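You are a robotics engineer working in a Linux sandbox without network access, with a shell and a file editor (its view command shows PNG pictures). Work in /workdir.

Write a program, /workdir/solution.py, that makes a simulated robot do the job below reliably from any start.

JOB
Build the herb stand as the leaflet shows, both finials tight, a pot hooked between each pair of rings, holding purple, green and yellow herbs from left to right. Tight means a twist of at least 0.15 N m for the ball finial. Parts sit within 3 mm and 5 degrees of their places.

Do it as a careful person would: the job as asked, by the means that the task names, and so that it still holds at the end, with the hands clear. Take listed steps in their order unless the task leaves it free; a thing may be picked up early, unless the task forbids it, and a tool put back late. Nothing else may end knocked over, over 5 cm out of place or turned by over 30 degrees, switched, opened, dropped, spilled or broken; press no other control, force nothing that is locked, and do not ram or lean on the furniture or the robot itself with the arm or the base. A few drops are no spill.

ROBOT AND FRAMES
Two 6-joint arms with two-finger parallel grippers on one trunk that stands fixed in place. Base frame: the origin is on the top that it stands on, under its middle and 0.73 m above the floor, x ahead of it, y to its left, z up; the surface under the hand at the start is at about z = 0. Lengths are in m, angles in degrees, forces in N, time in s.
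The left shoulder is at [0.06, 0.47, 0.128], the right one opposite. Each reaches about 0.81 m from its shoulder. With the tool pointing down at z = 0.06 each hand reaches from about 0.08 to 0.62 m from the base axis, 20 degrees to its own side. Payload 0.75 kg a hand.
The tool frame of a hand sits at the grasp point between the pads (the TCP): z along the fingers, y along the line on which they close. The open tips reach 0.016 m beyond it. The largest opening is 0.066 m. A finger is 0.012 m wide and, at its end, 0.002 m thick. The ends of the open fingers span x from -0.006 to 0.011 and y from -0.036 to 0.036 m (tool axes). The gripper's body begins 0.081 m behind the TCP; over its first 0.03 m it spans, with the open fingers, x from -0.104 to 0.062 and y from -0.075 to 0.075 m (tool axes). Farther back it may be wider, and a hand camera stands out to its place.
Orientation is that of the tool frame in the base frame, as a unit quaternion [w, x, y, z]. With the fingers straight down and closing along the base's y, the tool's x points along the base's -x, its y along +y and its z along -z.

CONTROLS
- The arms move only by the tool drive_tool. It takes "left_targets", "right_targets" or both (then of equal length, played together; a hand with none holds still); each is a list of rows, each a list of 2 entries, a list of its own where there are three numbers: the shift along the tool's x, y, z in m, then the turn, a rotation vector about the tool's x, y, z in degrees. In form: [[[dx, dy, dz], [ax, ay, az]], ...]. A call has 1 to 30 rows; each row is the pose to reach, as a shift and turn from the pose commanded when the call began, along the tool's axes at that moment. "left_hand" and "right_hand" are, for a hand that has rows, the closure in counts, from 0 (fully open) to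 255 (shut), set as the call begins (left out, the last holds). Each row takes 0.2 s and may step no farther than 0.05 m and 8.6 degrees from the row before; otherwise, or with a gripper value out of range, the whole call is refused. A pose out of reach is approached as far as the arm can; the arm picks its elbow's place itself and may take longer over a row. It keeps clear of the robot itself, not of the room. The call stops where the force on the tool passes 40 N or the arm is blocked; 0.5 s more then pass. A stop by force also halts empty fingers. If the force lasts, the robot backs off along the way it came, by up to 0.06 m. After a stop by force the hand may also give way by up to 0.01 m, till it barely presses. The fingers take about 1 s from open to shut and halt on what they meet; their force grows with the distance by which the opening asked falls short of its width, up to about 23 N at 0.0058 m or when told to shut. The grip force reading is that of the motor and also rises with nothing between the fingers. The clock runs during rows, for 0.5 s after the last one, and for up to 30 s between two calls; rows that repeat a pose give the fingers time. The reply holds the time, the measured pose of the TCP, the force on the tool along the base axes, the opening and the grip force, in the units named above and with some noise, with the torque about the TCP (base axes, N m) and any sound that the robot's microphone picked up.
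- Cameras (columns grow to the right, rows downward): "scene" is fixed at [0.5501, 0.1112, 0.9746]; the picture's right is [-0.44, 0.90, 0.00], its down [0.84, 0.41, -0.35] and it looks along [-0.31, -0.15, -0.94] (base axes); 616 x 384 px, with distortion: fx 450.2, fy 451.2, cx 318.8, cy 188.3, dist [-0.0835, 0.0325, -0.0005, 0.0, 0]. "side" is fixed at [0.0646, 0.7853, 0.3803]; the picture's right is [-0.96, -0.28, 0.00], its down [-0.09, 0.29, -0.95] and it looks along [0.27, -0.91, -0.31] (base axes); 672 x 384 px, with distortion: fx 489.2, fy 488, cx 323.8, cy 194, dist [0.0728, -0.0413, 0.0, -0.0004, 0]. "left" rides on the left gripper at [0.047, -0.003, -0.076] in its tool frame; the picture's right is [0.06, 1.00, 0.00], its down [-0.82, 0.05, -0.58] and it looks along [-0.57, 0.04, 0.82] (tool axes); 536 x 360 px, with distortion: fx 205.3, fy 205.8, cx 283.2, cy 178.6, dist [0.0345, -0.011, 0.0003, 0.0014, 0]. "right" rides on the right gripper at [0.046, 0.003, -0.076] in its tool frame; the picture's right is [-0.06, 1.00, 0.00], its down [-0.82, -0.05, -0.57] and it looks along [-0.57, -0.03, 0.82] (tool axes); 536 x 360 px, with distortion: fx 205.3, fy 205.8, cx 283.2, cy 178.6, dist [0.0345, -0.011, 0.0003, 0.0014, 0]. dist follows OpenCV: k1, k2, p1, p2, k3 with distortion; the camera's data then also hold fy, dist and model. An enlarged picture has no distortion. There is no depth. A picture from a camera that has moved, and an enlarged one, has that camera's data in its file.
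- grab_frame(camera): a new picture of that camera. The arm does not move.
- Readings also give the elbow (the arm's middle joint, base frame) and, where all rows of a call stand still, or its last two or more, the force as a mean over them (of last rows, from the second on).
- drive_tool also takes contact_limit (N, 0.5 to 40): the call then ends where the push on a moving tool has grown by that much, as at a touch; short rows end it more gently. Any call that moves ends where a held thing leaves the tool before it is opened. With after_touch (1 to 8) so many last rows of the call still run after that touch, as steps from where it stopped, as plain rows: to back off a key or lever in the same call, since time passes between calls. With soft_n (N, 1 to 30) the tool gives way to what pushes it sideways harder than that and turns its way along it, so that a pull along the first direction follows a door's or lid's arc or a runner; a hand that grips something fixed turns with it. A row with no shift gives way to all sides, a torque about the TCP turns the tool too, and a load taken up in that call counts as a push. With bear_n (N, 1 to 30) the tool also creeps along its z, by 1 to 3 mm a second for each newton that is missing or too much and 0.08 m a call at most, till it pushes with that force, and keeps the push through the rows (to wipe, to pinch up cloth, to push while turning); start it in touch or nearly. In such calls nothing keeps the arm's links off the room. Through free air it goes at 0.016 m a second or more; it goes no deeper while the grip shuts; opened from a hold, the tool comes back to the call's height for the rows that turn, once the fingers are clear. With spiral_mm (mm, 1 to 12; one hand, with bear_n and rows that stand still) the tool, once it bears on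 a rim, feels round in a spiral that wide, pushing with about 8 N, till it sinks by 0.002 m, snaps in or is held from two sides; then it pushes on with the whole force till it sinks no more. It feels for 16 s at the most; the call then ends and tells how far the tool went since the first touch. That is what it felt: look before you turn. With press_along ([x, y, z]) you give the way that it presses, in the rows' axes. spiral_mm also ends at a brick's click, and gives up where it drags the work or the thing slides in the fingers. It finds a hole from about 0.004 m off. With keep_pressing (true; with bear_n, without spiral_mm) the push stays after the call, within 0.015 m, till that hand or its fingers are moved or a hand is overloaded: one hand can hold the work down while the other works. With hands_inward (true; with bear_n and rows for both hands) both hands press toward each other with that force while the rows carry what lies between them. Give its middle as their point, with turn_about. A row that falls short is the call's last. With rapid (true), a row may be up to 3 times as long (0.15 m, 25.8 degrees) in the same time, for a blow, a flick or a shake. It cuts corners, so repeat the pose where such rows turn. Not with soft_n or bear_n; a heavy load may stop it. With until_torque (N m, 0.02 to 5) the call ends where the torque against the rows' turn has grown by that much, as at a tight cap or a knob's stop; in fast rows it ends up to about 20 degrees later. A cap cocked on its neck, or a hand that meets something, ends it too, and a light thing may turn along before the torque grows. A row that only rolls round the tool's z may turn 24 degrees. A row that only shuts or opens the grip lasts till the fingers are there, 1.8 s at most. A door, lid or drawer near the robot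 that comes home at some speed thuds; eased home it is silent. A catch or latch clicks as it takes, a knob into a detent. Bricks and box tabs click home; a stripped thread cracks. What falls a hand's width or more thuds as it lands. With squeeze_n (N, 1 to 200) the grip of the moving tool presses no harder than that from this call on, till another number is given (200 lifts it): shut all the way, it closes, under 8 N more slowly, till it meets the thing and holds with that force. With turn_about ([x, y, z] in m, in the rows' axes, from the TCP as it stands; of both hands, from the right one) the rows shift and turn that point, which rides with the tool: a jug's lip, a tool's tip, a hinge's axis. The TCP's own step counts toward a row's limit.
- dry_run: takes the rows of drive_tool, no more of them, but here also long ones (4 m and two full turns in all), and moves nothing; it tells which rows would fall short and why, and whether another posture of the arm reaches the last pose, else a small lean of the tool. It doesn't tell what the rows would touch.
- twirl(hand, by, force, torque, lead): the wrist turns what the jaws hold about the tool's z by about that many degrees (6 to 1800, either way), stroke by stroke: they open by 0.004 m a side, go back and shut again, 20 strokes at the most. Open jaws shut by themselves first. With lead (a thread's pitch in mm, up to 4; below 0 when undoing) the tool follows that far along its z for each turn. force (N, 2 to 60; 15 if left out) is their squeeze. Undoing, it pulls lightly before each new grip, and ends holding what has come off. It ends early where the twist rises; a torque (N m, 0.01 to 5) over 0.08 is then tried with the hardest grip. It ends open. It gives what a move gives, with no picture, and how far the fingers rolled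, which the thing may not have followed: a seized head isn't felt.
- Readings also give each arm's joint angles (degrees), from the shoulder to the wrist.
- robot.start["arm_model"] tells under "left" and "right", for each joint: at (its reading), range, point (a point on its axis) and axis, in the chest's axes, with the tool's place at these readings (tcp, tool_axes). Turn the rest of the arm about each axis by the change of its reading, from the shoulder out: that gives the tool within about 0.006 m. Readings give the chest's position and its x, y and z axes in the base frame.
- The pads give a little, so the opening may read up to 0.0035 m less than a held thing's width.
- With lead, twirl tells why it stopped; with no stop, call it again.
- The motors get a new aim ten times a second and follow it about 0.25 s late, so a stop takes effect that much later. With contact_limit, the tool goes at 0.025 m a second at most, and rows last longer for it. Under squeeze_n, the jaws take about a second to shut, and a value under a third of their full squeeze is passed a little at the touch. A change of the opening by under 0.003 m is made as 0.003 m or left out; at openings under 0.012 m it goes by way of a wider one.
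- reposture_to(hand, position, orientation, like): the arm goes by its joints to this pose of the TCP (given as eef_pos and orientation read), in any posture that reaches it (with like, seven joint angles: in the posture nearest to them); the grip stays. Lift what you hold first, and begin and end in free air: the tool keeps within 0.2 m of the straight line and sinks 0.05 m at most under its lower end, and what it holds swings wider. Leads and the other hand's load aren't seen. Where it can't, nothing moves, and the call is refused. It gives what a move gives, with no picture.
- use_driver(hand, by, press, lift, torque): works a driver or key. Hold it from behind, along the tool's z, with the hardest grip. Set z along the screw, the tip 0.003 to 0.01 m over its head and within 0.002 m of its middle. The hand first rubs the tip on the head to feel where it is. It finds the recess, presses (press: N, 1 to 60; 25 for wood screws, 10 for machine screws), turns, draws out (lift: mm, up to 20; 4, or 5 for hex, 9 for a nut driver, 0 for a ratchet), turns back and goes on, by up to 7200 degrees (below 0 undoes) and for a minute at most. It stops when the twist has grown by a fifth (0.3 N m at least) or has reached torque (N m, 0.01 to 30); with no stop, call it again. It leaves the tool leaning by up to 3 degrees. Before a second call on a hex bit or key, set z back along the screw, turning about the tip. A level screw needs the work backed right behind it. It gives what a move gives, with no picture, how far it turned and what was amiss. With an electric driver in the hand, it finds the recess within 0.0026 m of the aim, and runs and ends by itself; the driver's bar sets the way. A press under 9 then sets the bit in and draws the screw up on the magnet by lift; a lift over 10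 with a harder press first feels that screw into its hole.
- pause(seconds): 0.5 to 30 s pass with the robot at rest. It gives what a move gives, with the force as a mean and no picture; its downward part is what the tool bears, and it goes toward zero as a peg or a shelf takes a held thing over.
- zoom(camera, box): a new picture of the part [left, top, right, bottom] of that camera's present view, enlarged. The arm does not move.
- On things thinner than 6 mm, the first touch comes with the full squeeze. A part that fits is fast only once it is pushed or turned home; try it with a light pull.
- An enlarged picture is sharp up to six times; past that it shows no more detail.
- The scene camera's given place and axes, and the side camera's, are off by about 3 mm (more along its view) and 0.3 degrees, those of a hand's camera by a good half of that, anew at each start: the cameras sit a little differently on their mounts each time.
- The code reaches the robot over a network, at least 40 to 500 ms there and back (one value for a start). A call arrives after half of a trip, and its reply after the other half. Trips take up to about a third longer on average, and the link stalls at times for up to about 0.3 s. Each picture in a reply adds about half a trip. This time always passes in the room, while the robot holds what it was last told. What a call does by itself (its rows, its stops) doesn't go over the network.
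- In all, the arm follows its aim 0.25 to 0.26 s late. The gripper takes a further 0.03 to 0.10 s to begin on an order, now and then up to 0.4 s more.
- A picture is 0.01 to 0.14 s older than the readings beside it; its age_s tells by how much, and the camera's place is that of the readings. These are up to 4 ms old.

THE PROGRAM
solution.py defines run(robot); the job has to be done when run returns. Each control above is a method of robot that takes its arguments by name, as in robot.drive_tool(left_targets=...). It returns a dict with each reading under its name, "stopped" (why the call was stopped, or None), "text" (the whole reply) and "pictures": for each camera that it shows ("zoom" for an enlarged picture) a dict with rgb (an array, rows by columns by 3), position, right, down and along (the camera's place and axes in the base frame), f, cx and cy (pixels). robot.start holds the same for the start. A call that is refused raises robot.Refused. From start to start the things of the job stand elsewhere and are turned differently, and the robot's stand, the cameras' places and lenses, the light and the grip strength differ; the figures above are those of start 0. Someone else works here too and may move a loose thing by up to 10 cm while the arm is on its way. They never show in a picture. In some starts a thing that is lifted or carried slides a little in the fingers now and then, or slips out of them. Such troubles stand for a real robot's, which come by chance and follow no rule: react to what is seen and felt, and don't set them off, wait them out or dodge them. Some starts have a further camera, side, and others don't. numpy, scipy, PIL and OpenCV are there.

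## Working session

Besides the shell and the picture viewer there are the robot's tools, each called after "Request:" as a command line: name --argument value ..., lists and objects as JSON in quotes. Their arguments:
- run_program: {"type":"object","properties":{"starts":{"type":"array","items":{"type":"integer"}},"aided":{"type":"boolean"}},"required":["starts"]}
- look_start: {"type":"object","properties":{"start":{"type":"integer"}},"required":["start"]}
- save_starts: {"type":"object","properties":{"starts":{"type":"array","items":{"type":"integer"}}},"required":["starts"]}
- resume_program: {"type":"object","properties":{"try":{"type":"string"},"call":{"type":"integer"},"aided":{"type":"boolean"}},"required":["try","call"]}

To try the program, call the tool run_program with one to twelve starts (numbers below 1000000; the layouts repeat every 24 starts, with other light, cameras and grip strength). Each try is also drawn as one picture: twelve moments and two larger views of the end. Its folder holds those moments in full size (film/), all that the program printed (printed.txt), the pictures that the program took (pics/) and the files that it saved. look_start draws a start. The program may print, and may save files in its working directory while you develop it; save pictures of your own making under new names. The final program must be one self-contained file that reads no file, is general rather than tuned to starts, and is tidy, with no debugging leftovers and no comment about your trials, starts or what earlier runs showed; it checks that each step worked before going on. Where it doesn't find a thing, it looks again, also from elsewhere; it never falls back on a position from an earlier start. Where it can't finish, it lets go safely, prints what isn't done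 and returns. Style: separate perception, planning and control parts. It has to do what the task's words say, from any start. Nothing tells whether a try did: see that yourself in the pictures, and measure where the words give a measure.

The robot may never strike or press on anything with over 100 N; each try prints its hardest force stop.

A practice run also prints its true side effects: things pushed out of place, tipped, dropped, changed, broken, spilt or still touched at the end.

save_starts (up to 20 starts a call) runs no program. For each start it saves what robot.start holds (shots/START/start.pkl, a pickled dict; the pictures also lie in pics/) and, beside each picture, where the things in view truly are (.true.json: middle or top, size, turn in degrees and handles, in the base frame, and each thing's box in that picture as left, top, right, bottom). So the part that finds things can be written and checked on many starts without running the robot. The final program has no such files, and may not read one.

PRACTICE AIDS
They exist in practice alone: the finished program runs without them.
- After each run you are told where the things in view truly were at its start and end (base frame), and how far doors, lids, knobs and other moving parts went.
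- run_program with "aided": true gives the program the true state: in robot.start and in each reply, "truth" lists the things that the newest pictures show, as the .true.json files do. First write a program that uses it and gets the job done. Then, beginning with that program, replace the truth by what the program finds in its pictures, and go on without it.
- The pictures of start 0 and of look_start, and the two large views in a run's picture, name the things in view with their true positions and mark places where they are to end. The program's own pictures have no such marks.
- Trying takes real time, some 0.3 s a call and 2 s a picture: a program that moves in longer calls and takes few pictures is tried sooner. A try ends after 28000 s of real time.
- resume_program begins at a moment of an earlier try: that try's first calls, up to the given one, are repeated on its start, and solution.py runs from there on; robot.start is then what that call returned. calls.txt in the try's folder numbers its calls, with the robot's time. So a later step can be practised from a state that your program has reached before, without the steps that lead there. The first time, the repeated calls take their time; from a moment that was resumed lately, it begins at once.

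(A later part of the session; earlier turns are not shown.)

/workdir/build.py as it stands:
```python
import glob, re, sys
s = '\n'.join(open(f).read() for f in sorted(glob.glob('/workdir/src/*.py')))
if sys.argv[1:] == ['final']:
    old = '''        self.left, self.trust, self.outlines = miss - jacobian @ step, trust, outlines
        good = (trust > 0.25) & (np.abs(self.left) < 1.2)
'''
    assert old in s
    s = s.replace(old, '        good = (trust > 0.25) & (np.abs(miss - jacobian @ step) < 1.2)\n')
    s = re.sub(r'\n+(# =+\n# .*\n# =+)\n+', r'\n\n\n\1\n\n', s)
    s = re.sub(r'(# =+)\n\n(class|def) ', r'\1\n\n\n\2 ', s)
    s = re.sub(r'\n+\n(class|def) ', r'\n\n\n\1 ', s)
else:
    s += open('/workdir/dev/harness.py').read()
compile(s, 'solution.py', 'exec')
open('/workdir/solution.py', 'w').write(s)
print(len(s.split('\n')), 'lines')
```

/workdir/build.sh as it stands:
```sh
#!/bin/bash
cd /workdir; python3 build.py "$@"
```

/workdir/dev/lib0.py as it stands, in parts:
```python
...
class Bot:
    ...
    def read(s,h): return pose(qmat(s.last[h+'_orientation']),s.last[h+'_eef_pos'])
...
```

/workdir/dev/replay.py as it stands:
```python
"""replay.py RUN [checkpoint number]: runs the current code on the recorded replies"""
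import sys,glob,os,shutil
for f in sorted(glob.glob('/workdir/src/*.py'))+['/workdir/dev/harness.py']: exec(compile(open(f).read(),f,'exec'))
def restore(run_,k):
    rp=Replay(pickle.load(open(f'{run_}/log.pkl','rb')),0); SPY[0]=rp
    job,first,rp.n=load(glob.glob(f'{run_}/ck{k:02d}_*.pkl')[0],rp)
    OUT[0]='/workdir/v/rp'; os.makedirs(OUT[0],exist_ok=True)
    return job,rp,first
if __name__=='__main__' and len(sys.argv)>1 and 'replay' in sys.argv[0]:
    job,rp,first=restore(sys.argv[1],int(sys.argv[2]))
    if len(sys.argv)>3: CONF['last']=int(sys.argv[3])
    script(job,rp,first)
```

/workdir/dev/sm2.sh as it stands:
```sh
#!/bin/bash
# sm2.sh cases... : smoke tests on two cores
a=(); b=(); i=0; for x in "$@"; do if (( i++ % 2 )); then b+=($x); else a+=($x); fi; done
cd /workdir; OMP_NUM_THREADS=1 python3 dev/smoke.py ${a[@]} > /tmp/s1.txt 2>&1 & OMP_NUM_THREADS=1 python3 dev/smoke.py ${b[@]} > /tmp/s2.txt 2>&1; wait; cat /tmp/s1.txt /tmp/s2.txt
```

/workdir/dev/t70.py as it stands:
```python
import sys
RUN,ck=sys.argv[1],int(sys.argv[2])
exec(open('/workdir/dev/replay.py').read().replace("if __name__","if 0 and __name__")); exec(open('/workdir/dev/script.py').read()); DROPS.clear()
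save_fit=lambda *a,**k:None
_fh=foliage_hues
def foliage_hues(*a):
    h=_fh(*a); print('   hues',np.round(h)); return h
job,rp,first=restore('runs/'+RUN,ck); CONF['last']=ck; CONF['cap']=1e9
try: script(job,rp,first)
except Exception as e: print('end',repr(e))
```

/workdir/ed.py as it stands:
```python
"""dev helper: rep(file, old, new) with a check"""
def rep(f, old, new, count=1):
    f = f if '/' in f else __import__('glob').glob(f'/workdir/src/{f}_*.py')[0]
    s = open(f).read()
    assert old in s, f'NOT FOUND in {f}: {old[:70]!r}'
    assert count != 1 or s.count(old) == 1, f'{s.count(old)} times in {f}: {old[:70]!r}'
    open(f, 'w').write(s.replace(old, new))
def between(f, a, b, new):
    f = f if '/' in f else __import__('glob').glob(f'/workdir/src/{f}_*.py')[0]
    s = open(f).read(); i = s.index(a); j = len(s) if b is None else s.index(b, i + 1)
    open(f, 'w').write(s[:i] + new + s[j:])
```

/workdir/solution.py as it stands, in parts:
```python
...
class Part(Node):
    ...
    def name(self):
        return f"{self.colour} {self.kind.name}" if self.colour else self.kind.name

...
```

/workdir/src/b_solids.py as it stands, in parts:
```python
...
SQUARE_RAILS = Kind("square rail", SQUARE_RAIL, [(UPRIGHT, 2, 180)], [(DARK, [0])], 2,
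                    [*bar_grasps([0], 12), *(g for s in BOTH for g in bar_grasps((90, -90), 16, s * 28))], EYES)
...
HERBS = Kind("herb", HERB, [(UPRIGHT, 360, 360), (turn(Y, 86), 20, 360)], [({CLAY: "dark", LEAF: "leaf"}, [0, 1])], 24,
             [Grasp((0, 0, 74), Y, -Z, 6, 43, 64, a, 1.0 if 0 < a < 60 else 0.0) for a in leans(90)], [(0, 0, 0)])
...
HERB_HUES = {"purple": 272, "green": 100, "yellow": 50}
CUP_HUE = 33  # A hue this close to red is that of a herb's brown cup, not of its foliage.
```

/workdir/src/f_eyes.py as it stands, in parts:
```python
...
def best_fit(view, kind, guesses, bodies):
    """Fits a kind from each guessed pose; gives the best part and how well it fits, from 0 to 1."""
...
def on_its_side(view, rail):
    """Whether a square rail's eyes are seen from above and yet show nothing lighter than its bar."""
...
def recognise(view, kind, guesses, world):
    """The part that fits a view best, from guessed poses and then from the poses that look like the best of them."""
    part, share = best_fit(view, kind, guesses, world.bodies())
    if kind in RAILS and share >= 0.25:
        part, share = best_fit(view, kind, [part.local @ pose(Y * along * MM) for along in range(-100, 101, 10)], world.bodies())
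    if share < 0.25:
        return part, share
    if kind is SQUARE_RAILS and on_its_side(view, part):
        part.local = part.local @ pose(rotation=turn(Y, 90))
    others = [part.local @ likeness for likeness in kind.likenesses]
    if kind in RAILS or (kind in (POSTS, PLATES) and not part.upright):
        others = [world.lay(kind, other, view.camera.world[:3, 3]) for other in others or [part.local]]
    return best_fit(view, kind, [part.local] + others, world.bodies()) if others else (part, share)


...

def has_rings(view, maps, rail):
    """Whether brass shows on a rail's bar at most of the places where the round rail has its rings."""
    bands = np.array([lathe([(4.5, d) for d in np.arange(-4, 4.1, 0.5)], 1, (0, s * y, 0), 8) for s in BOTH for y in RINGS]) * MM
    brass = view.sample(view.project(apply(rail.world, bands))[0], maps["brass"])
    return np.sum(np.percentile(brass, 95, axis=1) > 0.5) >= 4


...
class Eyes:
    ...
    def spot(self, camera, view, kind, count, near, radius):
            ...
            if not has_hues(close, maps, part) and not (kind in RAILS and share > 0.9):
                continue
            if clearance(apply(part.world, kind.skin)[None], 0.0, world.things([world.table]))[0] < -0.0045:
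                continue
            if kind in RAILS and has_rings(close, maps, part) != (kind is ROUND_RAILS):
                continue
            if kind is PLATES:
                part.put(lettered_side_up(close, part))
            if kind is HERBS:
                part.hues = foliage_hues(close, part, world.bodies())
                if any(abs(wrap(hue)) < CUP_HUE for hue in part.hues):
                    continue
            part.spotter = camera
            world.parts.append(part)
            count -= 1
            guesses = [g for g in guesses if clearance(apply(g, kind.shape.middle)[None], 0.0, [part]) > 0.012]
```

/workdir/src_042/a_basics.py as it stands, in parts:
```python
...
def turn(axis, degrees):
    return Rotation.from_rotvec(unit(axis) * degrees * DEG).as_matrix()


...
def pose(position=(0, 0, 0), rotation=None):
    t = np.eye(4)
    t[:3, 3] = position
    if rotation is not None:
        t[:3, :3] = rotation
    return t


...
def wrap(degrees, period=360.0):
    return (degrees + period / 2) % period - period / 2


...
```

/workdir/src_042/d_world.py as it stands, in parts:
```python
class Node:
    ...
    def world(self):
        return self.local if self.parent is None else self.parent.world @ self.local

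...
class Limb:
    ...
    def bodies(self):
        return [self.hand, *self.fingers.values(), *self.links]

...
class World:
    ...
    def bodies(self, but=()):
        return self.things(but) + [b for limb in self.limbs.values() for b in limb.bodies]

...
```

```bash
cd /workdir && python3 - <<'E'
exec(open('/workdir/ed.py').read())
rep('f','''    if kind is SQUARE_RAILS and on_its_side(view, part):
''','''    if kind is HERBS and cup_brown(foliage_hues(view, part, world.bodies())):
        return best_fit(view, kind, [pose(part.middle, turn(Z, 180)) @ pose(-part.middle) @ part.world], world.bodies())
    if kind is SQUARE_RAILS and on_its_side(view, part):
''')
rep('f','''def has_rings(view, maps, rail):
''','''def cup_brown(hues):
    """Whether a herb's cup shows where its foliage was expected."""
    return any(abs(wrap(hue)) < 33 for hue in hues)


def has_rings(view, maps, rail):
''')
rep('f','''            if kind is HERBS:
                part.hues = foliage_hues(close, part, world.bodies())
                if any(abs(wrap(hue)) < CUP_HUE for hue in part.hues):
                    continue
            part.spotter = camera
''','''            part.spotter, part.hues = camera, foliage_hues(close, part, world.bodies()) if kind is HERBS else []
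            if cup_brown(part.hues):
                continue
''')
rep('b','''CUP_HUE = 33  # A hue this close to red is that of a herb's brown cup, not of its foliage.
''','')
E
awk 'length>140' src/*.py; ./build.sh; OMP_NUM_THREADS=1 python3 dev/t70.py 042_start272 13 | cut -c1-140 | grep -a "hues\|recog\|SEARCH\|end\|COLOUR\|ROUTE\|look\|miss" | tail -12 & OMP_NUM_THREADS=1 python3 dev/t70.py 042_start282 0 | cut -c1-140 | grep -a "herb\|end\|~" > /tmp/a.txt; wait; cat /tmp/a.txt; diff <(cat src_f2/*.py) <(cat src/*.py)
```

```text
2860 lines
   [1060] look r d0.1/0.11 marks 1.00 | yellow herb 0.99/89 d3.4/0.9
   [1062] look r d4.1/0.76 marks 0.66 | yellow herb 0.92/83 d0.1/0.1 E(-2.9 -0.9 1.2 t89/89)
   [1068] look r d2.4/0.20 marks 0.74 | yellow herb 0.85/74 d0.6/0.7 E(-1.5 1.8 1.3 t86/90)
ROUTE yellow herb at [  93. -184.   23.] tilt 86 spare 1.0: ('right', 3, 2.7, 'direct')
   [1075] look r d1.7/0.55 marks 0.48 | yellow herb 0.85/211 d4.9/2.2 E(-0.4 -2.9 1.1 t88/90)
   hues [52.]
COLOUR True yellow herb [52. 46. 46. 52. 52.]
   [1079] look r d1.3/0.10 marks 1.00 | yellow herb 0.79/95 d2.4/0.6 E(-2.7 -3.7 0.8 t88/90)
SEARCH [1087] {'herb': 1}
   hues [26.]
   [1089] recognise herb 0.57 [  97. -191.   23.] tilt 86 head -140 E(4.3 -2.9 0.8 t86/90)
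end AssertionError('replay diverged at 1090: drive_tool vs zoom')
   [26] recognise herb 0.96 [ 274. -431.   23.] tilt 86 head -80
   [27] recognise herb 0.98 [ 145. -258.   60.] tilt 1 head 0
   [28] recognise herb 0.19 [ 151. -297.   31.] tilt 86 head -80
   [29] recognise herb 0.22 [ 177. -272.   31.] tilt 86 head 160
   [30] recognise herb 0.88 [ 371. -450.   23.] tilt 86 head -80
1130c1130,1132
<     if part is None or share < 0.25:
---
>     if kind in RAILS and share >= 0.25:
>         part, share = best_fit(view, kind, [part.local @ pose(Y * along * MM) for along in range(-100, 101, 10)], world.bodies())
>     if share < 0.25:
1131a1134,1135
>     if kind is HERBS and cup_brown(foliage_hues(view, part, world.bodies())):
>         return best_fit(view, kind, [pose(part.middle, turn(Z, 180)) @ pose(-part.middle) @ part.world], world.bodies())
1147c1151,1154
<     """A list with the hue, in degrees, of the most colourful pixels well inside a herb's foliage; empty if that is hidden."""
---
>     """Votes for the hue, in degrees, of the most colourful pixels well inside a herb's foliage.
> 
>     There are none if the foliage is hidden, and fewer for a lying herb, whose flowers may be turned away.
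>     """
1156c1163,1169
<     return [360 * colorsys.rgb_to_hsv(*np.average(pixels, 0, (np.ptp(pixels, axis=1) + 1) ** 8))[0]]
---
>     hue = 360 * colorsys.rgb_to_hsv(*np.average(pixels, 0, (np.ptp(pixels, axis=1) + 1) ** 8))[0]
>     return [hue] * (3 if herb.upright else 1)
> 
> 
> def cup_brown(hues):
>     """Whether a herb's cup shows where its foliage was expected."""
>     return any(abs(wrap(hue)) < 33 for hue in hues)
1362c1375
<         """Whether this camera has reported such a part there before, and a closer look did not bear it out."""
---
>         """Whether this camera has reported such a part lying like that before, and a closer look did not bear it out."""
1364c1377
<                    for old in self.disproved)
---
>                    and old.world[:3, 2] @ part.world[:3, 2] > 0 for old in self.disproved)
1382c1395,1397
<             if share < self.SURE - 0.1 * (kind in RAILS) or not has_hues(close, maps, part) or self.doubted(camera, part):
---
>             if share < self.SURE - 0.1 * (kind in RAILS) or self.doubted(camera, part):
>                 continue
>             if not has_hues(close, maps, part) and not (kind in RAILS and share > 0.9):
1390,1392c1405,1407
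<             if kind is HERBS:
<                 part.hues = foliage_hues(close, part, world.bodies())
<             part.spotter = camera
---
>             part.spotter, part.hues = camera, foliage_hues(close, part, world.bodies()) if kind is HERBS else []
>             if cup_brown(part.hues):
>                 continue
2018c2033
<         self.not_found = {}
---
>         self.not_found, self.missed = {}, []
2103a2119,2123
>     def screened(self, part):
>         """Whether the scene camera has missed a part at its place before, and another camera has found it there after all."""
>         missed = any(old.kind is part.kind and np.linalg.norm(old.middle - part.middle) < 0.01 for old in self.missed)
>         return missed and part.spotter not in ("scene", None)
> 
2112c2132
<             if not seat.near(part) and not (part.kind in (POSTS, PLATES) and part.upright):
---
>             if not (seat.near(part) or (part.kind in (POSTS, PLATES) and part.upright) or self.screened(part)):
2116a2137
>                     self.missed.append(part)
```

```bash
cd /workdir && dev/sm2.sh 0 4 | cut -c1-150; ./build.sh final && cp solution.py final_3.py && rm -rf src_f3 && cp -r src src_f3 && md5sum solution.py && python3 - <<'E'
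import ast,builtins
s=open('/workdir/solution.py').read(); t=ast.parse(s)
names=[n.id for n in ast.walk(t) if isinstance(n,ast.Name)]+[n.attr for n in ast.walk(t) if isinstance(n,ast.Attribute)]
from collections import Counter; c=Counter(names)
print('unused defs',[n.name for n in ast.walk(t) if isinstance(n,(ast.FunctionDef,ast.ClassDef)) and not c[n.name] and not n.name.startswith('__')])
print('unused consts',[x.id for n in t.body if isinstance(n,ast.Assign) for tg in n.targets for x in ast.walk(tg) if isinstance(x,ast.Name) and c[x.id]<2])
E
grep -n "#" solution.py | grep -v "# ===" | cut -c1-120
```

```text
--- 0 None cpu 50 t 797
--- 4 None cpu 52 t 795
2688 lines
b21d4e8e72b0cbfeeac0d053ffe2643a  solution.py
unused defs []
unused consts []
24:# Rigid-body helpers
114:# Shapes of the things, as unions of convex solids (mm)
243:# The gripper in tool axes; a finger is given from its pad's face.
350:# The model of the arms and of the workplace
368:    # The controller keeps these balls round the fingers (middle, radius) out of a drum round the arm's base (radius
703:# Perception: pictures, and fitting the outlines of known shapes to them
1421:# Planning: room to move, grasps, and ways
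1818:# Control: driving an arm
1848:# Besides the troubles above, a fit may break down numerically on a poor picture.
2030:# The job: finding the parts
2162:# The job: taking parts up and setting them down
2314:# The job: fitting parts
2514:# The job: the leaflet's steps
```

Request:
run_program --starts '[192,204,205,206,207,208,209,210,211,212,213,214]'

```text
start 192: the program ran to its end; ended at 1704 s after 1185 calls; force stops 0; side effects: none; picture: runs/043_start192/film.png
truly, at the start (base frame, m): name plate middle [0.425, 0.017, 0.026], turned -90.0 degrees; square post middle [0.39, -0.208, 0.086], turned -90.0 degrees; square rail middle [0.214, 0.017, 0.026], turned -90.0 degrees; hanging pot middle [0.37, 0.321, 0.049], turned -69.0 degrees; round rail middle [0.156, 0.017, 0.024], turned -90.0 degrees; purple lavender bunch middle [0.142, -0.242, 0.06], turned 77.0 degrees; yellow camomile bunch middle [0.403, -0.287, 0.06], turned -136.0 degrees; hanging pot middle [0.261, 0.337, 0.049], turned -90.0 degrees; green basil bunch middle [0.229, -0.338, 0.06], turned -76.0 degrees; square post middle [0.39, 0.242, 0.086], turned -90.0 degrees; hanging pot middle [0.216, 0.242, 0.049], turned -90.0 degrees; ball finial middle [0.316, 0.256, 0.021], turned 81.0 degrees; ball finial middle [0.31, -0.208, 0.027], turned -90.0 degrees; herb stand foot middle [0.31, 0.017, 0.032], turned -90.0 degrees; white work board middle [0.29, 0.017, 0.017], turned -90.0 degrees; leaflet middle [0.59, -0.018, 0.133], turned -90.0 degrees
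truly, at the end (base frame, m): name plate middle [0.27, 0.018, 0.046], turned -90.0 degrees; square post middle [0.334, -0.128, 0.106], turned -3.0 degrees; square rail middle [0.335, 0.017, 0.105], turned -90.0 degrees; hanging pot middle [0.307, 0.016, 0.133], turned -90.0 degrees; round rail middle [0.334, 0.017, 0.166], turned -90.0 degrees; purple lavender bunch middle [0.298, 0.104, 0.147], turned 151.0 degrees; yellow camomile bunch middle [0.295, -0.067, 0.147], turned -167.0 degrees; hanging pot middle [0.307, -0.069, 0.133], turned -90.0 degrees; green basil bunch middle [0.296, 0.016, 0.147], turned 179.0 degrees; square post middle [0.335, 0.162, 0.106], turned 177.0 degrees; hanging pot middle [0.308, 0.105, 0.133], turned -90.0 degrees; ball finial middle [0.334, 0.162, 0.192], turned -138.0 degrees; ball finial middle [0.333, -0.128, 0.192], turned -100.0 degrees
finial: the finial is not where it was
The herb stand is built.

start 204: the program ran to its end; ended at 1250 s after 931 calls; force stops 0; side effects: none; picture: runs/043_start204/film.png
truly, at the start (base frame, m): name plate middle [0.375, -0.033, 0.026], turned -90.0 degrees; square post middle [0.34, -0.258, 0.086], turned -90.0 degrees; square rail middle [0.164, -0.033, 0.026], turned -90.0 degrees; hanging pot middle [0.326, 0.287, 0.049], turned -90.0 degrees; round rail middle [0.106, -0.033, 0.024], turned -90.0 degrees; purple lavender bunch middle [-0.023, -0.313, 0.022], turned -79.0 degrees; yellow camomile bunch middle [0.354, -0.322, 0.06], turned -114.0 degrees; hanging pot middle [0.211, 0.287, 0.049], turned -90.0 degrees; green basil bunch middle [0.184, -0.376, 0.06], turned -115.0 degrees; square post middle [0.34, 0.192, 0.086], turned -90.0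 degrees; hanging pot middle [0.166, 0.192, 0.049], turned -90.0 degrees; ball finial middle [0.26, 0.192, 0.027], turned -90.0 degrees; ball finial middle [0.26, -0.258, 0.027], turned -90.0 degrees; leaflet middle [0.53, -0.009, 0.133], turned -93.0 degrees; herb stand foot middle [0.26, -0.033, 0.032], turned -90.0 degrees; white work board middle [0.24, -0.033, 0.017], turned -90.0 degrees
truly, at the end (base frame, m): name plate middle [0.22, -0.033, 0.046], turned -90.0 degrees; square post middle [0.284, -0.178, 0.106], turned -2.0 degrees; square rail middle [0.285, -0.032, 0.105], turned -90.0 degrees; hanging pot middle [0.257, -0.12, 0.133], turned -90.0 degrees; round rail middle [0.284, -0.032, 0.166], turned -90.0 degrees; purple lavender bunch middle [0.247, 0.056, 0.147], turned 15.0 degrees; yellow camomile bunch middle [0.247, -0.118, 0.147], turned -144.0 degrees; hanging pot middle [0.257, -0.03, 0.133], turned -90.0 degrees; green basil bunch middle [0.248, -0.03, 0.147], turned -160.0 degrees; square post middle [0.284, 0.113, 0.106], turned -92.0 degrees; hanging pot middle [0.257, 0.057, 0.133], turned -90.0 degrees; ball finial middle [0.283, 0.113, 0.192], turned -140.0 degrees; ball finial middle [0.283, -0.178, 0.192], turned -82.0 degrees
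The herb stand is built.

start 205: the program ran to its end; ended at 1409 s after 982 calls; force stops 0; side effects: none; picture: runs/043_start205/film.png
truly, at the start (base frame, m): name plate middle [0.425, 0.017, 0.026], turned -90.0 degrees; square post middle [0.39, -0.208, 0.086], turned -90.0 degrees; square rail middle [0.214, 0.017, 0.026], turned -90.0 degrees; hanging pot middle [0.376, 0.337, 0.049], turned -90.0 degrees; round rail middle [0.156, 0.017, 0.024], turned -90.0 degrees; purple lavender bunch middle [0.143, -0.199, 0.06], turned -100.0 degrees; yellow camomile bunch middle [0.458, -0.409, 0.022], turned -171.0 degrees; hanging pot middle [0.261, 0.337, 0.049], turned -90.0 degrees; green basil bunch middle [0.266, -0.275, 0.06], turned -5.0 degrees; square post middle [0.39, 0.242, 0.086], turned -90.0 degrees; hanging pot middle [0.216, 0.242, 0.049], turned -90.0 degrees; ball finial middle [0.31, 0.242, 0.027], turned -90.0 degrees; ball finial middle [0.31, -0.208, 0.027], turned -90.0 degrees; herb stand foot middle [0.31, 0.017, 0.032], turned -90.0 degrees; white work board middle [0.29, 0.017, 0.017], turned -90.0 degrees; leaflet middle [0.582, 0.023, 0.133], turned -91.0 degrees
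truly, at the end (base frame, m): name plate middle [0.269, 0.017, 0.046], turned -90.0 degrees; square post middle [0.334, -0.128, 0.106], turned -3.0 degrees; square rail middle [0.335, 0.017, 0.105], turned -90.0 degrees; hanging pot middle [0.308, -0.071, 0.133], turned -90.0 degrees; round rail middle [0.335, 0.017, 0.166], turned -90.0 degrees; purple lavender bunch middle [0.299, 0.104, 0.148], turned -40.0 degrees; yellow camomile bunch middle [0.298, -0.071, 0.148], turned -30.0 degrees; hanging pot middle [0.308, 0.017, 0.133], turned -90.0 degrees; green basil bunch middle [0.297, 0.018, 0.148], turned -65.0 degrees; square post middle [0.335, 0.162, 0.106], turned 177.0 degrees; hanging pot middle [0.308, 0.105, 0.133], turned -90.0 degrees; ball finial middle [0.335, 0.162, 0.192], turned -129.0 degrees; ball finial middle [0.334, -0.128, 0.192], turned 79.0 degrees
The herb stand is built.

start 206: the program ran to its end; ended at 1607 s after 1212 calls; force stops 0; side effects: none; picture: runs/043_start206/film.png
truly, at the start (base frame, m): name plate middle [0.475, -0.033, 0.026], turned -90.0 degrees; square post middle [0.44, -0.258, 0.086], turned -90.0 degrees; square rail middle [0.264, -0.033, 0.026], turned -90.0 degrees; hanging pot middle [0.426, 0.287, 0.049], turned -90.0 degrees; round rail middle [0.206, -0.033, 0.024], turned -90.0 degrees; purple lavender bunch middle [0.331, -0.464, 0.022], turned 10.0 degrees; yellow camomile bunch middle [0.352, -0.324, 0.06], turned 177.0 degrees; hanging pot middle [0.311, 0.287, 0.049], turned -90.0 degrees; green basil bunch middle [0.249, -0.308, 0.06], turned -149.0 degrees; square post middle [0.44, 0.192, 0.086], turned -90.0 degrees; hanging pot middle [0.266, 0.192,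 0.049], turned -90.0 degrees; ball finial middle [0.36, 0.192, 0.027], turned -90.0 degrees; ball finial middle [0.349, -0.26, 0.021], turned -92.0 degrees; herb stand foot middle [0.36, -0.033, 0.032], turned -90.0 degrees; white work board middle [0.34, -0.033, 0.017], turned -90.0 degrees; leaflet middle [0.622, 0.035, 0.133], turned -91.0 degrees
truly, at the end (base frame, m): name plate middle [0.319, -0.033, 0.046], turned -90.0 degrees; square post middle [0.385, -0.178, 0.106], turned -90.0 degrees; square rail middle [0.385, -0.032, 0.105], turned -90.0 degrees; hanging pot middle [0.426, 0.287, 0.049], turned -90.0 degrees; round rail middle [0.385, -0.033, 0.166], turned -90.0 degrees; purple lavender bunch middle [0.331, -0.464, 0.022], turned 10.0 degrees; yellow camomile bunch middle [0.352, -0.324, 0.06], turned 177.0 degrees; hanging pot middle [0.311, 0.287, 0.049], turned -90.0 degrees; green basil bunch middle [0.249, -0.308, 0.06], turned -149.0 degrees; square post middle [0.384, 0.112, 0.106], turned 178.0 degrees; hanging pot middle [0.266, 0.192, 0.049], turned -90.0 degrees; ball finial middle [0.389, 0.161, 0.021], turned 141.0 degrees; ball finial middle [0.384, 0.112, 0.192], turned -178.0 degrees
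finial: the finial has left the left hand
finial: the finial can't be brought to its place from where it seems to be
finial: the finial can't be brought to its place from where it seems to be
finial: no finial is to be found
finial: the finial can't be brought to its place from where it seems to be
finial: the finial can't be brought to its place from where it seems to be
finial: no finial is to be found
finial: the finial can't be brought to its place from where it seems to be
finial: the finial can't be brought to its place from where it seems to be
finial: no finial is to be found
Stopped: the finial could not be fitted.
Not done: right finial, left pot, middle pot, right pot, purple herb, green herb, yellow herb.

start 207: the program ran to its end; ended at 2056 s after 1328 calls; force stops 0; side effects: none; picture: runs/043_start207/film.png
truly, at the start (base frame, m): name plate middle [0.425, 0.017, 0.026], turned -90.0 degrees; square post middle [0.39, -0.208, 0.086], turned -90.0 degrees; square rail middle [0.214, 0.017, 0.026], turned -90.0 degrees; hanging pot middle [0.376, 0.337, 0.049], turned -90.0 degrees; round rail middle [0.156, 0.017, 0.024], turned -90.0 degrees; purple lavender bunch middle [0.161, -0.296, 0.06], turned -148.0 degrees; yellow camomile bunch middle [0.443, -0.293, 0.06], turned -127.0 degrees; hanging pot middle [0.259, 0.344, 0.049], turned -126.0 degrees; green basil bunch middle [0.32, -0.284, 0.06], turned 162.0 degrees; square post middle [0.39, 0.242, 0.086], turned -90.0 degrees; hanging pot middle [0.216, 0.242, 0.049], turned -90.0 degrees; ball finial middle [0.318, 0.254, 0.021], turned 59.0 degrees; ball finial middle [0.31, -0.208, 0.027], turned -90.0 degrees; herb stand foot middle [0.31, 0.017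, 0.032], turned -90.0 degrees; white work board middle [0.29, 0.017, 0.017], turned -90.0 degrees; leaflet middle [0.569, 0.006, 0.133], turned -93.0 degrees
truly, at the end (base frame, m): name plate middle [0.27, 0.017, 0.046], turned -90.0 degrees; square post middle [0.334, -0.128, 0.106], turned -3.0 degrees; square rail middle [0.335, 0.017, 0.105], turned -90.0 degrees; hanging pot middle [0.307, 0.019, 0.133], turned -90.0 degrees; round rail middle [0.334, 0.018, 0.166], turned -90.0 degrees; purple lavender bunch middle [0.298, 0.107, 0.147], turned -86.0 degrees; yellow camomile bunch middle [0.298, -0.071, 0.147], turned -157.0 degrees; hanging pot middle [0.307, -0.071, 0.133], turned -90.0 degrees; green basil bunch middle [0.298, 0.018, 0.147], turned 176.0 degrees; square post middle [0.335, 0.162, 0.106], turned 177.0 degrees; hanging pot middle [0.308, 0.106, 0.133], turned -90.0 degrees; ball finial middle [0.333, -0.128, 0.192], turned -12.0 degrees; ball finial middle [0.334, 0.162, 0.192], turned 59.0 degrees
finial: the finial has left the left hand
finial: the finial is not where it was
finial: the finial did not stay where it was put
pot: the pot has left the left hand
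The herb stand is built.

start 208: the program ran to its end; ended at 1434 s after 913 calls; force stops 0; side effects: none; picture: runs/043_start208/film.png
truly, at the start (base frame, m): name plate middle [0.425, 0.017, 0.026], turned -90.0 degrees; square post middle [0.39, -0.208, 0.086], turned -90.0 degrees; square rail middle [0.214, 0.017, 0.026], turned -90.0 degrees; hanging pot middle [0.372, 0.317, 0.049], turned 105.0 degrees; round rail middle [0.156, 0.017, 0.024], turned -90.0 degrees; purple lavender bunch middle [0.288, -0.312, 0.06], turned 46.0 degrees; yellow camomile bunch middle [0.443, -0.297, 0.06], turned -129.0 degrees; hanging pot middle [0.261, 0.337, 0.049], turned -90.0 degrees; green basil bunch middle [0.233, -0.224, 0.06], turned 141.0 degrees; square post middle [0.39, 0.242, 0.086], turned -90.0 degrees; hanging pot middle [0.194, 0.245, 0.049], turned -25.0 degrees; ball finial middle [0.31, 0.242, 0.027], turned -90.0 degrees; ball finial middle [0.31, -0.208, 0.027], turned -90.0 degrees; herb stand foot middle [0.31, 0.017, 0.032], turned -90.0 degrees; white work board middle [0.29, 0.017, 0.017], turned -90.0 degrees; leaflet middle [0.573, 0.078, 0.133], turned -93.0 degrees
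truly, at the end (base frame, m): name plate middle [0.27, 0.018, 0.046], turned -90.0 degrees; square post middle [0.334, -0.128, 0.106], turned -2.0 degrees; square rail middle [0.335, 0.017, 0.105], turned -90.0 degrees; hanging pot middle [0.307, 0.017, 0.133], turned -90.0 degrees; round rail middle [0.333, 0.017, 0.166], turned -90.0 degrees; purple lavender bunch middle [0.297, 0.106, 0.147], turned 15.0 degrees; yellow camomile bunch middle [0.296, -0.069, 0.147], turned -160.0 degrees; hanging pot middle [0.307, -0.07, 0.133], turned -90.0 degrees; green basil bunch middle [0.296, 0.015, 0.147], turned 94.0 degrees; square post middle [0.335, 0.162, 0.106], turned 177.0 degrees; hanging pot middle [0.308, 0.105, 0.133], turned -90.0 degrees; ball finial middle [0.334, 0.162, 0.192], turned -128.0 degrees; ball finial middle [0.333, -0.129, 0.192], turned 100.0 degrees
The herb stand is built.

start 209: the program ran to its end; ended at 1348 s after 968 calls; force stops 0; side effects: none; picture: runs/043_start209/film.png
truly, at the start (base frame, m): name plate middle [0.425, 0.017, 0.026], turned -90.0 degrees; square post middle [0.39, -0.208, 0.086], turned -90.0 degrees; square rail middle [0.214, 0.017, 0.026], turned -90.0 degrees; hanging pot middle [0.376, 0.337, 0.049], turned -90.0 degrees; round rail middle [0.156, 0.017, 0.024], turned -90.0 degrees; purple lavender bunch middle [0.159, -0.189, 0.06], turned -170.0 degrees; yellow camomile bunch middle [0.443, -0.303, 0.06], turned -148.0 degrees; hanging pot middle [0.25, 0.352, 0.049], turned -56.0 degrees; green basil bunch middle [0.169, -0.295, 0.06], turned 29.0 degrees; square post middle [0.39, 0.242, 0.086], turned -90.0 degrees; hanging pot middle [0.216, 0.242, 0.049],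 turned -90.0 degrees; ball finial middle [0.31, 0.242, 0.027], turned -90.0 degrees; ball finial middle [0.31, -0.208, 0.027], turned -90.0 degrees; herb stand foot middle [0.31, 0.017, 0.032], turned -90.0 degrees; white work board middle [0.29, 0.017, 0.017], turned -90.0 degrees; leaflet middle [0.574, 0.033, 0.133], turned -86.0 degrees
truly, at the end (base frame, m): name plate middle [0.27, 0.017, 0.046], turned -90.0 degrees; square post middle [0.334, -0.129, 0.106], turned -3.0 degrees; square rail middle [0.335, 0.017, 0.105], turned -90.0 degrees; hanging pot middle [0.307, 0.018, 0.133], turned -90.0 degrees; round rail middle [0.333, 0.017, 0.166], turned -90.0 degrees; purple lavender bunch middle [0.297, 0.104, 0.147], turned -95.0 degrees; yellow camomile bunch middle [0.295, -0.068, 0.147], turned -179.0 degrees; hanging pot middle [0.307, -0.069, 0.133], turned -90.0 degrees; green basil bunch middle [0.297, 0.018, 0.147], turned -122.0 degrees; square post middle [0.335, 0.162, 0.106], turned 177.0 degrees; hanging pot middle [0.307, 0.105, 0.133], turned -90.0 degrees; ball finial middle [0.334, 0.162, 0.192], turned -131.0 degrees; ball finial middle [0.333, -0.129, 0.192], turned -96.0 degrees
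The herb stand is built.

start 210: the program ran to its end; ended at 1906 s after 1369 calls; force stops 0; side effects: none; picture: runs/043_start210/film.png
truly, at the start (base frame, m): name plate middle [0.425, 0.017, 0.026], turned -90.0 degrees; square post middle [0.39, -0.208, 0.086], turned -90.0 degrees; square rail middle [0.214, 0.017, 0.026], turned -90.0 degrees; hanging pot middle [0.376, 0.337, 0.049], turned -90.0 degrees; round rail middle [0.156, 0.017, 0.024], turned -90.0 degrees; purple lavender bunch middle [0.146, -0.252, 0.06], turned 174.0 degrees; yellow camomile bunch middle [0.373, -0.442, 0.022], turned -174.0 degrees; hanging pot middle [0.26, 0.331, 0.049], turned -2.0 degrees; green basil bunch middle [0.276, -0.424, 0.022], turned -168.0 degrees; square post middle [0.39, 0.242, 0.086], turned -90.0 degrees; hanging pot middle [0.216, 0.242, 0.049], turned -90.0 degrees; ball finial middle [0.31, 0.242, 0.027], turned -90.0 degrees; ball finial middle [0.31, -0.208, 0.027], turned -90.0 degrees; herb stand foot middle [0.31, 0.017, 0.032], turned -90.0 degrees; white work board middle [0.29, 0.017, 0.017], turned -90.0 degrees; leaflet middle [0.561, -0.012, 0.133], turned -91.0 degrees
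truly, at the end (base frame, m): name plate middle [0.27, 0.017, 0.046], turned -90.0 degrees; square post middle [0.335, -0.129, 0.106], turned -1.0 degrees; square rail middle [0.335, 0.017, 0.105], turned -90.0 degrees; hanging pot middle [0.308, -0.07, 0.133], turned -90.0 degrees; round rail middle [0.335, 0.017, 0.166], turned -90.0 degrees; purple lavender bunch middle [0.298, 0.107, 0.148], turned -162.0 degrees; yellow camomile bunch middle [0.373, -0.442, 0.022], turned -174.0 degrees; hanging pot middle [0.308, 0.017, 0.133], turned -90.0 degrees; green basil bunch middle [0.317, -0.543, 0.022], turned -170.0 degrees; square post middle [0.335, 0.162, 0.106], turned 178.0 degrees; hanging pot middle [0.308, 0.106, 0.134], turned -90.0 degrees; ball finial middle [0.334, 0.162, 0.192], turned -126.0 degrees; ball finial middle [0.334, -0.129, 0.192], turned -76.0 degrees
green herb: the green herb has left the right hand
green herb: no green herb is to be found
green herb: no green herb is to be found
green herb: no green herb is to be found
green herb: no green herb is to be found
Stopped: the green herb could not be fitted.
Not done: green herb, yellow herb.

start 211: the program ran to its end; ended at 1541 s after 906 calls; force stops 0; side effects: none; picture: runs/043_start211/film.png
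truly, at the start (base frame, m): name plate middle [0.375, -0.033, 0.026], turned -90.0 degrees; square post middle [0.34, -0.258, 0.086], turned -90.0 degrees; square rail middle [0.164, -0.033, 0.026], turned -90.0 degrees; hanging pot middle [0.342, 0.298, 0.049], turned -5.0 degrees; round rail middle [0.106, -0.033, 0.024], turned -90.0 degrees; purple lavender bunch middle [0.089, -0.306, 0.06], turned -107.0 degrees; yellow camomile bunch middle [0.342, -0.336, 0.06], turned -157.0 degrees; hanging pot middle [0.213, 0.281, 0.049], turned 86.0 degrees; green basil bunch middle [0.215, -0.379, 0.06], turned 114.0 degrees; square post middle [0.34, 0.192, 0.086], turned -90.0 degrees; hanging pot middle [0.166, 0.192, 0.049], turned -90.0 degrees; ball finial middle [0.26, 0.192, 0.027], turned -90.0 degrees; ball finial middle [0.26, -0.258, 0.027], turned -90.0 degrees; leaflet middle [0.515, -0.031, 0.133], turned -88.0 degrees; herb stand foot middle [0.26, -0.033, 0.032], turned -90.0 degrees; white work board middle [0.24, -0.033, 0.017], turned -90.0 degrees
truly, at the end (base frame, m): name plate middle [0.22, -0.033, 0.046], turned -90.0 degrees; square post middle [0.284, -0.178, 0.106], turned -3.0 degrees; square rail middle [0.285, -0.033, 0.105], turned -90.0 degrees; hanging pot middle [0.257, -0.122, 0.133], turned -90.0 degrees; round rail middle [0.283, -0.033, 0.166], turned -90.0 degrees; purple lavender bunch middle [0.248, 0.055, 0.147], turned 13.0 degrees; yellow camomile bunch middle [0.245, -0.12, 0.147], turned 162.0 degrees; hanging pot middle [0.257, -0.033, 0.133], turned -90.0 degrees; green basil bunch middle [0.246, -0.032, 0.147], turned 84.0 degrees; square post middle [0.285, 0.112, 0.106], turned -93.0 degrees; hanging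 pot middle [0.257, 0.055, 0.133], turned -90.0 degrees; ball finial middle [0.284, 0.112, 0.192], turned -142.0 degrees; ball finial middle [0.283, -0.178, 0.192], turned -96.0 degrees
pot: the left arm can't reach that far
The herb stand is built.

start 212: the program ran to its end; ended at 1553 s after 1031 calls; force stops 0; side effects: none; picture: runs/043_start212/film.png
truly, at the start (base frame, m): name plate middle [0.375, -0.033, 0.026], turned -90.0 degrees; square post middle [0.34, -0.258, 0.086], turned -90.0 degrees; square rail middle [0.164, -0.033, 0.026], turned -90.0 degrees; hanging pot middle [0.326, 0.287, 0.049], turned -90.0 degrees; round rail middle [0.106, -0.033, 0.024], turned -90.0 degrees; purple lavender bunch middle [0.205, -0.329, 0.03], turned 130.0 degrees; yellow camomile bunch middle [0.098, -0.325, 0.06], turned 138.0 degrees; hanging pot middle [0.211, 0.287, 0.049], turned -90.0 degrees; green basil bunch middle [0.194, -0.265, 0.06], turned 167.0 degrees; square post middle [0.34, 0.192, 0.086], turned -90.0 degrees; hanging pot middle [0.166, 0.192, 0.049], turned -90.0 degrees; ball finial middle [0.272, 0.205, 0.021], turned -6.0 degrees; ball finial middle [0.26, -0.258, 0.027], turned -90.0 degrees; leaflet middle [0.522, -0.007, 0.133], turned -88.0 degrees; herb stand foot middle [0.26, -0.033, 0.032], turned -90.0 degrees; white work board middle [0.24, -0.033, 0.017], turned -90.0 degrees
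truly, at the end (base frame, m): name plate middle [0.22, -0.032, 0.046], turned -90.0 degrees; square post middle [0.284, -0.177, 0.106], turned -3.0 degrees; square rail middle [0.285, -0.032, 0.105], turned -90.0 degrees; hanging pot middle [0.257, -0.121, 0.133], turned -90.0 degrees; round rail middle [0.284, -0.032, 0.166], turned -90.0 degrees; purple lavender bunch middle [0.247, 0.057, 0.147], turned -166.0 degrees; yellow camomile bunch middle [0.248, -0.121, 0.147], turned -102.0 degrees; hanging pot middle [0.257, -0.032, 0.133], turned -90.0 degrees; green basil bunch middle [0.246, -0.032, 0.147], turned 91.0 degrees; square post middle [0.285, 0.113, 0.106], turned -93.0 degrees; hanging pot middle [0.258, 0.056, 0.133], turned -90.0 degrees; ball finial middle [0.284, 0.112, 0.192], turned 94.0 degrees; ball finial middle [0.284, -0.178, 0.192], turned 81.0 degrees
finial: the right arm was stopped: out of reach
The herb stand is built.

start 213: the program ran to its end; ended at 1536 s after 1066 calls; force stops 0; side effects: none; picture: runs/043_start213/film.png
truly, at the start (base frame, m): name plate middle [0.425, 0.017, 0.026], turned -90.0 degrees; square post middle [0.39, -0.208, 0.086], turned -90.0 degrees; square rail middle [0.214, 0.017, 0.026], turned -90.0 degrees; hanging pot middle [0.362, 0.322, 0.049], turned -64.0 degrees; round rail middle [0.156, 0.017, 0.024], turned -90.0 degrees; purple lavender bunch middle [0.198, -0.297, 0.06], turned -114.0 degrees; yellow camomile bunch middle [0.537, -0.327, 0.022], turned -84.0 degrees; hanging pot middle [0.261, 0.337, 0.049], turned -90.0 degrees; green basil bunch middle [0.325, -0.324, 0.06], turned -48.0 degrees; square post middle [0.39, 0.242, 0.086], turned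 -90.0 degrees; hanging pot middle [0.216, 0.242, 0.049], turned -90.0 degrees; ball finial middle [0.31, 0.242, 0.027], turned -90.0 degrees; ball finial middle [0.315, -0.222, 0.021], turned -4.0 degrees; herb stand foot middle [0.31, 0.017, 0.032], turned -90.0 degrees; white work board middle [0.29, 0.017, 0.017], turned -90.0 degrees; leaflet middle [0.585, -0.056, 0.133], turned -90.0 degrees
truly, at the end (base frame, m): name plate middle [0.27, 0.018, 0.046], turned -90.0 degrees; square post middle [0.334, -0.128, 0.106], turned -3.0 degrees; square rail middle [0.335, 0.017, 0.105], turned -90.0 degrees; hanging pot middle [0.307, 0.018, 0.133], turned -90.0 degrees; round rail middle [0.333, 0.017, 0.166], turned -90.0 degrees; purple lavender bunch middle [0.296, 0.107, 0.147], turned 166.0 degrees; yellow camomile bunch middle [0.297, -0.069, 0.147], turned -8.0 degrees; hanging pot middle [0.307, -0.07, 0.133], turned -90.0 degrees; green basil bunch middle [0.297, 0.018, 0.147], turned -49.0 degrees; square post middle [0.334, 0.162, 0.106], turned 178.0 degrees; hanging pot middle [0.307, 0.107, 0.133], turned -90.0 degrees; ball finial middle [0.333, 0.162, 0.192], turned -125.0 degrees; ball finial middle [0.333, -0.128, 0.192], turned 74.0 degrees
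The herb stand is built.

start 214: the program ran to its end; ended at 1467 s after 1048 calls; force stops 0; side effects: none; picture: runs/043_start214/film.png
truly, at the start (base frame, m): name plate middle [0.425, 0.017, 0.026], turned -90.0 degrees; square post middle [0.39, -0.208, 0.086], turned -90.0 degrees; square rail middle [0.214, 0.017, 0.026], turned -90.0 degrees; hanging pot middle [0.374, 0.353, 0.049], turned 56.0 degrees; round rail middle [0.156, 0.017, 0.024], turned -90.0 degrees; purple lavender bunch middle [0.333, -0.285, 0.06], turned -113.0 degrees; yellow camomile bunch middle [0.173, -0.321, 0.06], turned 145.0 degrees; hanging pot middle [0.261, 0.337, 0.049], turned -90.0 degrees; green basil bunch middle [0.14, -0.245, 0.06], turned -65.0 degrees; square post middle [0.39, 0.242, 0.086], turned -90.0 degrees; hanging pot middle [0.216, 0.242, 0.049], turned -90.0 degrees; ball finial middle [0.31, 0.242, 0.027], turned -90.0 degrees; ball finial middle [0.303, -0.226, 0.021], turned -97.0 degrees; herb stand foot middle [0.31, 0.017, 0.032], turned -90.0 degrees; white work board middle [0.29, 0.017, 0.017], turned -90.0 degrees; leaflet middle [0.582, 0.018, 0.133], turned -90.0 degrees
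truly, at the end (base frame, m): name plate middle [0.27, 0.018, 0.046], turned -90.0 degrees; square post middle [0.334, -0.128, 0.106], turned -2.0 degrees; square rail middle [0.335, 0.017, 0.105], turned -90.0 degrees; hanging pot middle [0.307, -0.072, 0.133], turned -90.0 degrees; round rail middle [0.334, 0.017, 0.166], turned -90.0 degrees; purple lavender bunch middle [0.296, 0.105, 0.148], turned -143.0 degrees; yellow camomile bunch middle [0.296, -0.072, 0.147], turned -50.0 degrees; hanging pot middle [0.307, 0.018, 0.133], turned -90.0 degrees; green basil bunch middle [0.298, 0.017, 0.147], turned -7.0 degrees; square post middle [0.334, 0.162, 0.106], turned 178.0 degrees; hanging pot middle [0.308, 0.105, 0.133], turned -90.0 degrees; ball finial middle [0.333, 0.162, 0.192], turned -127.0 degrees; ball finial middle [0.333, -0.129, 0.192], turned 95.0 degrees
pot: the pot is not where it was
The herb stand is built.
```

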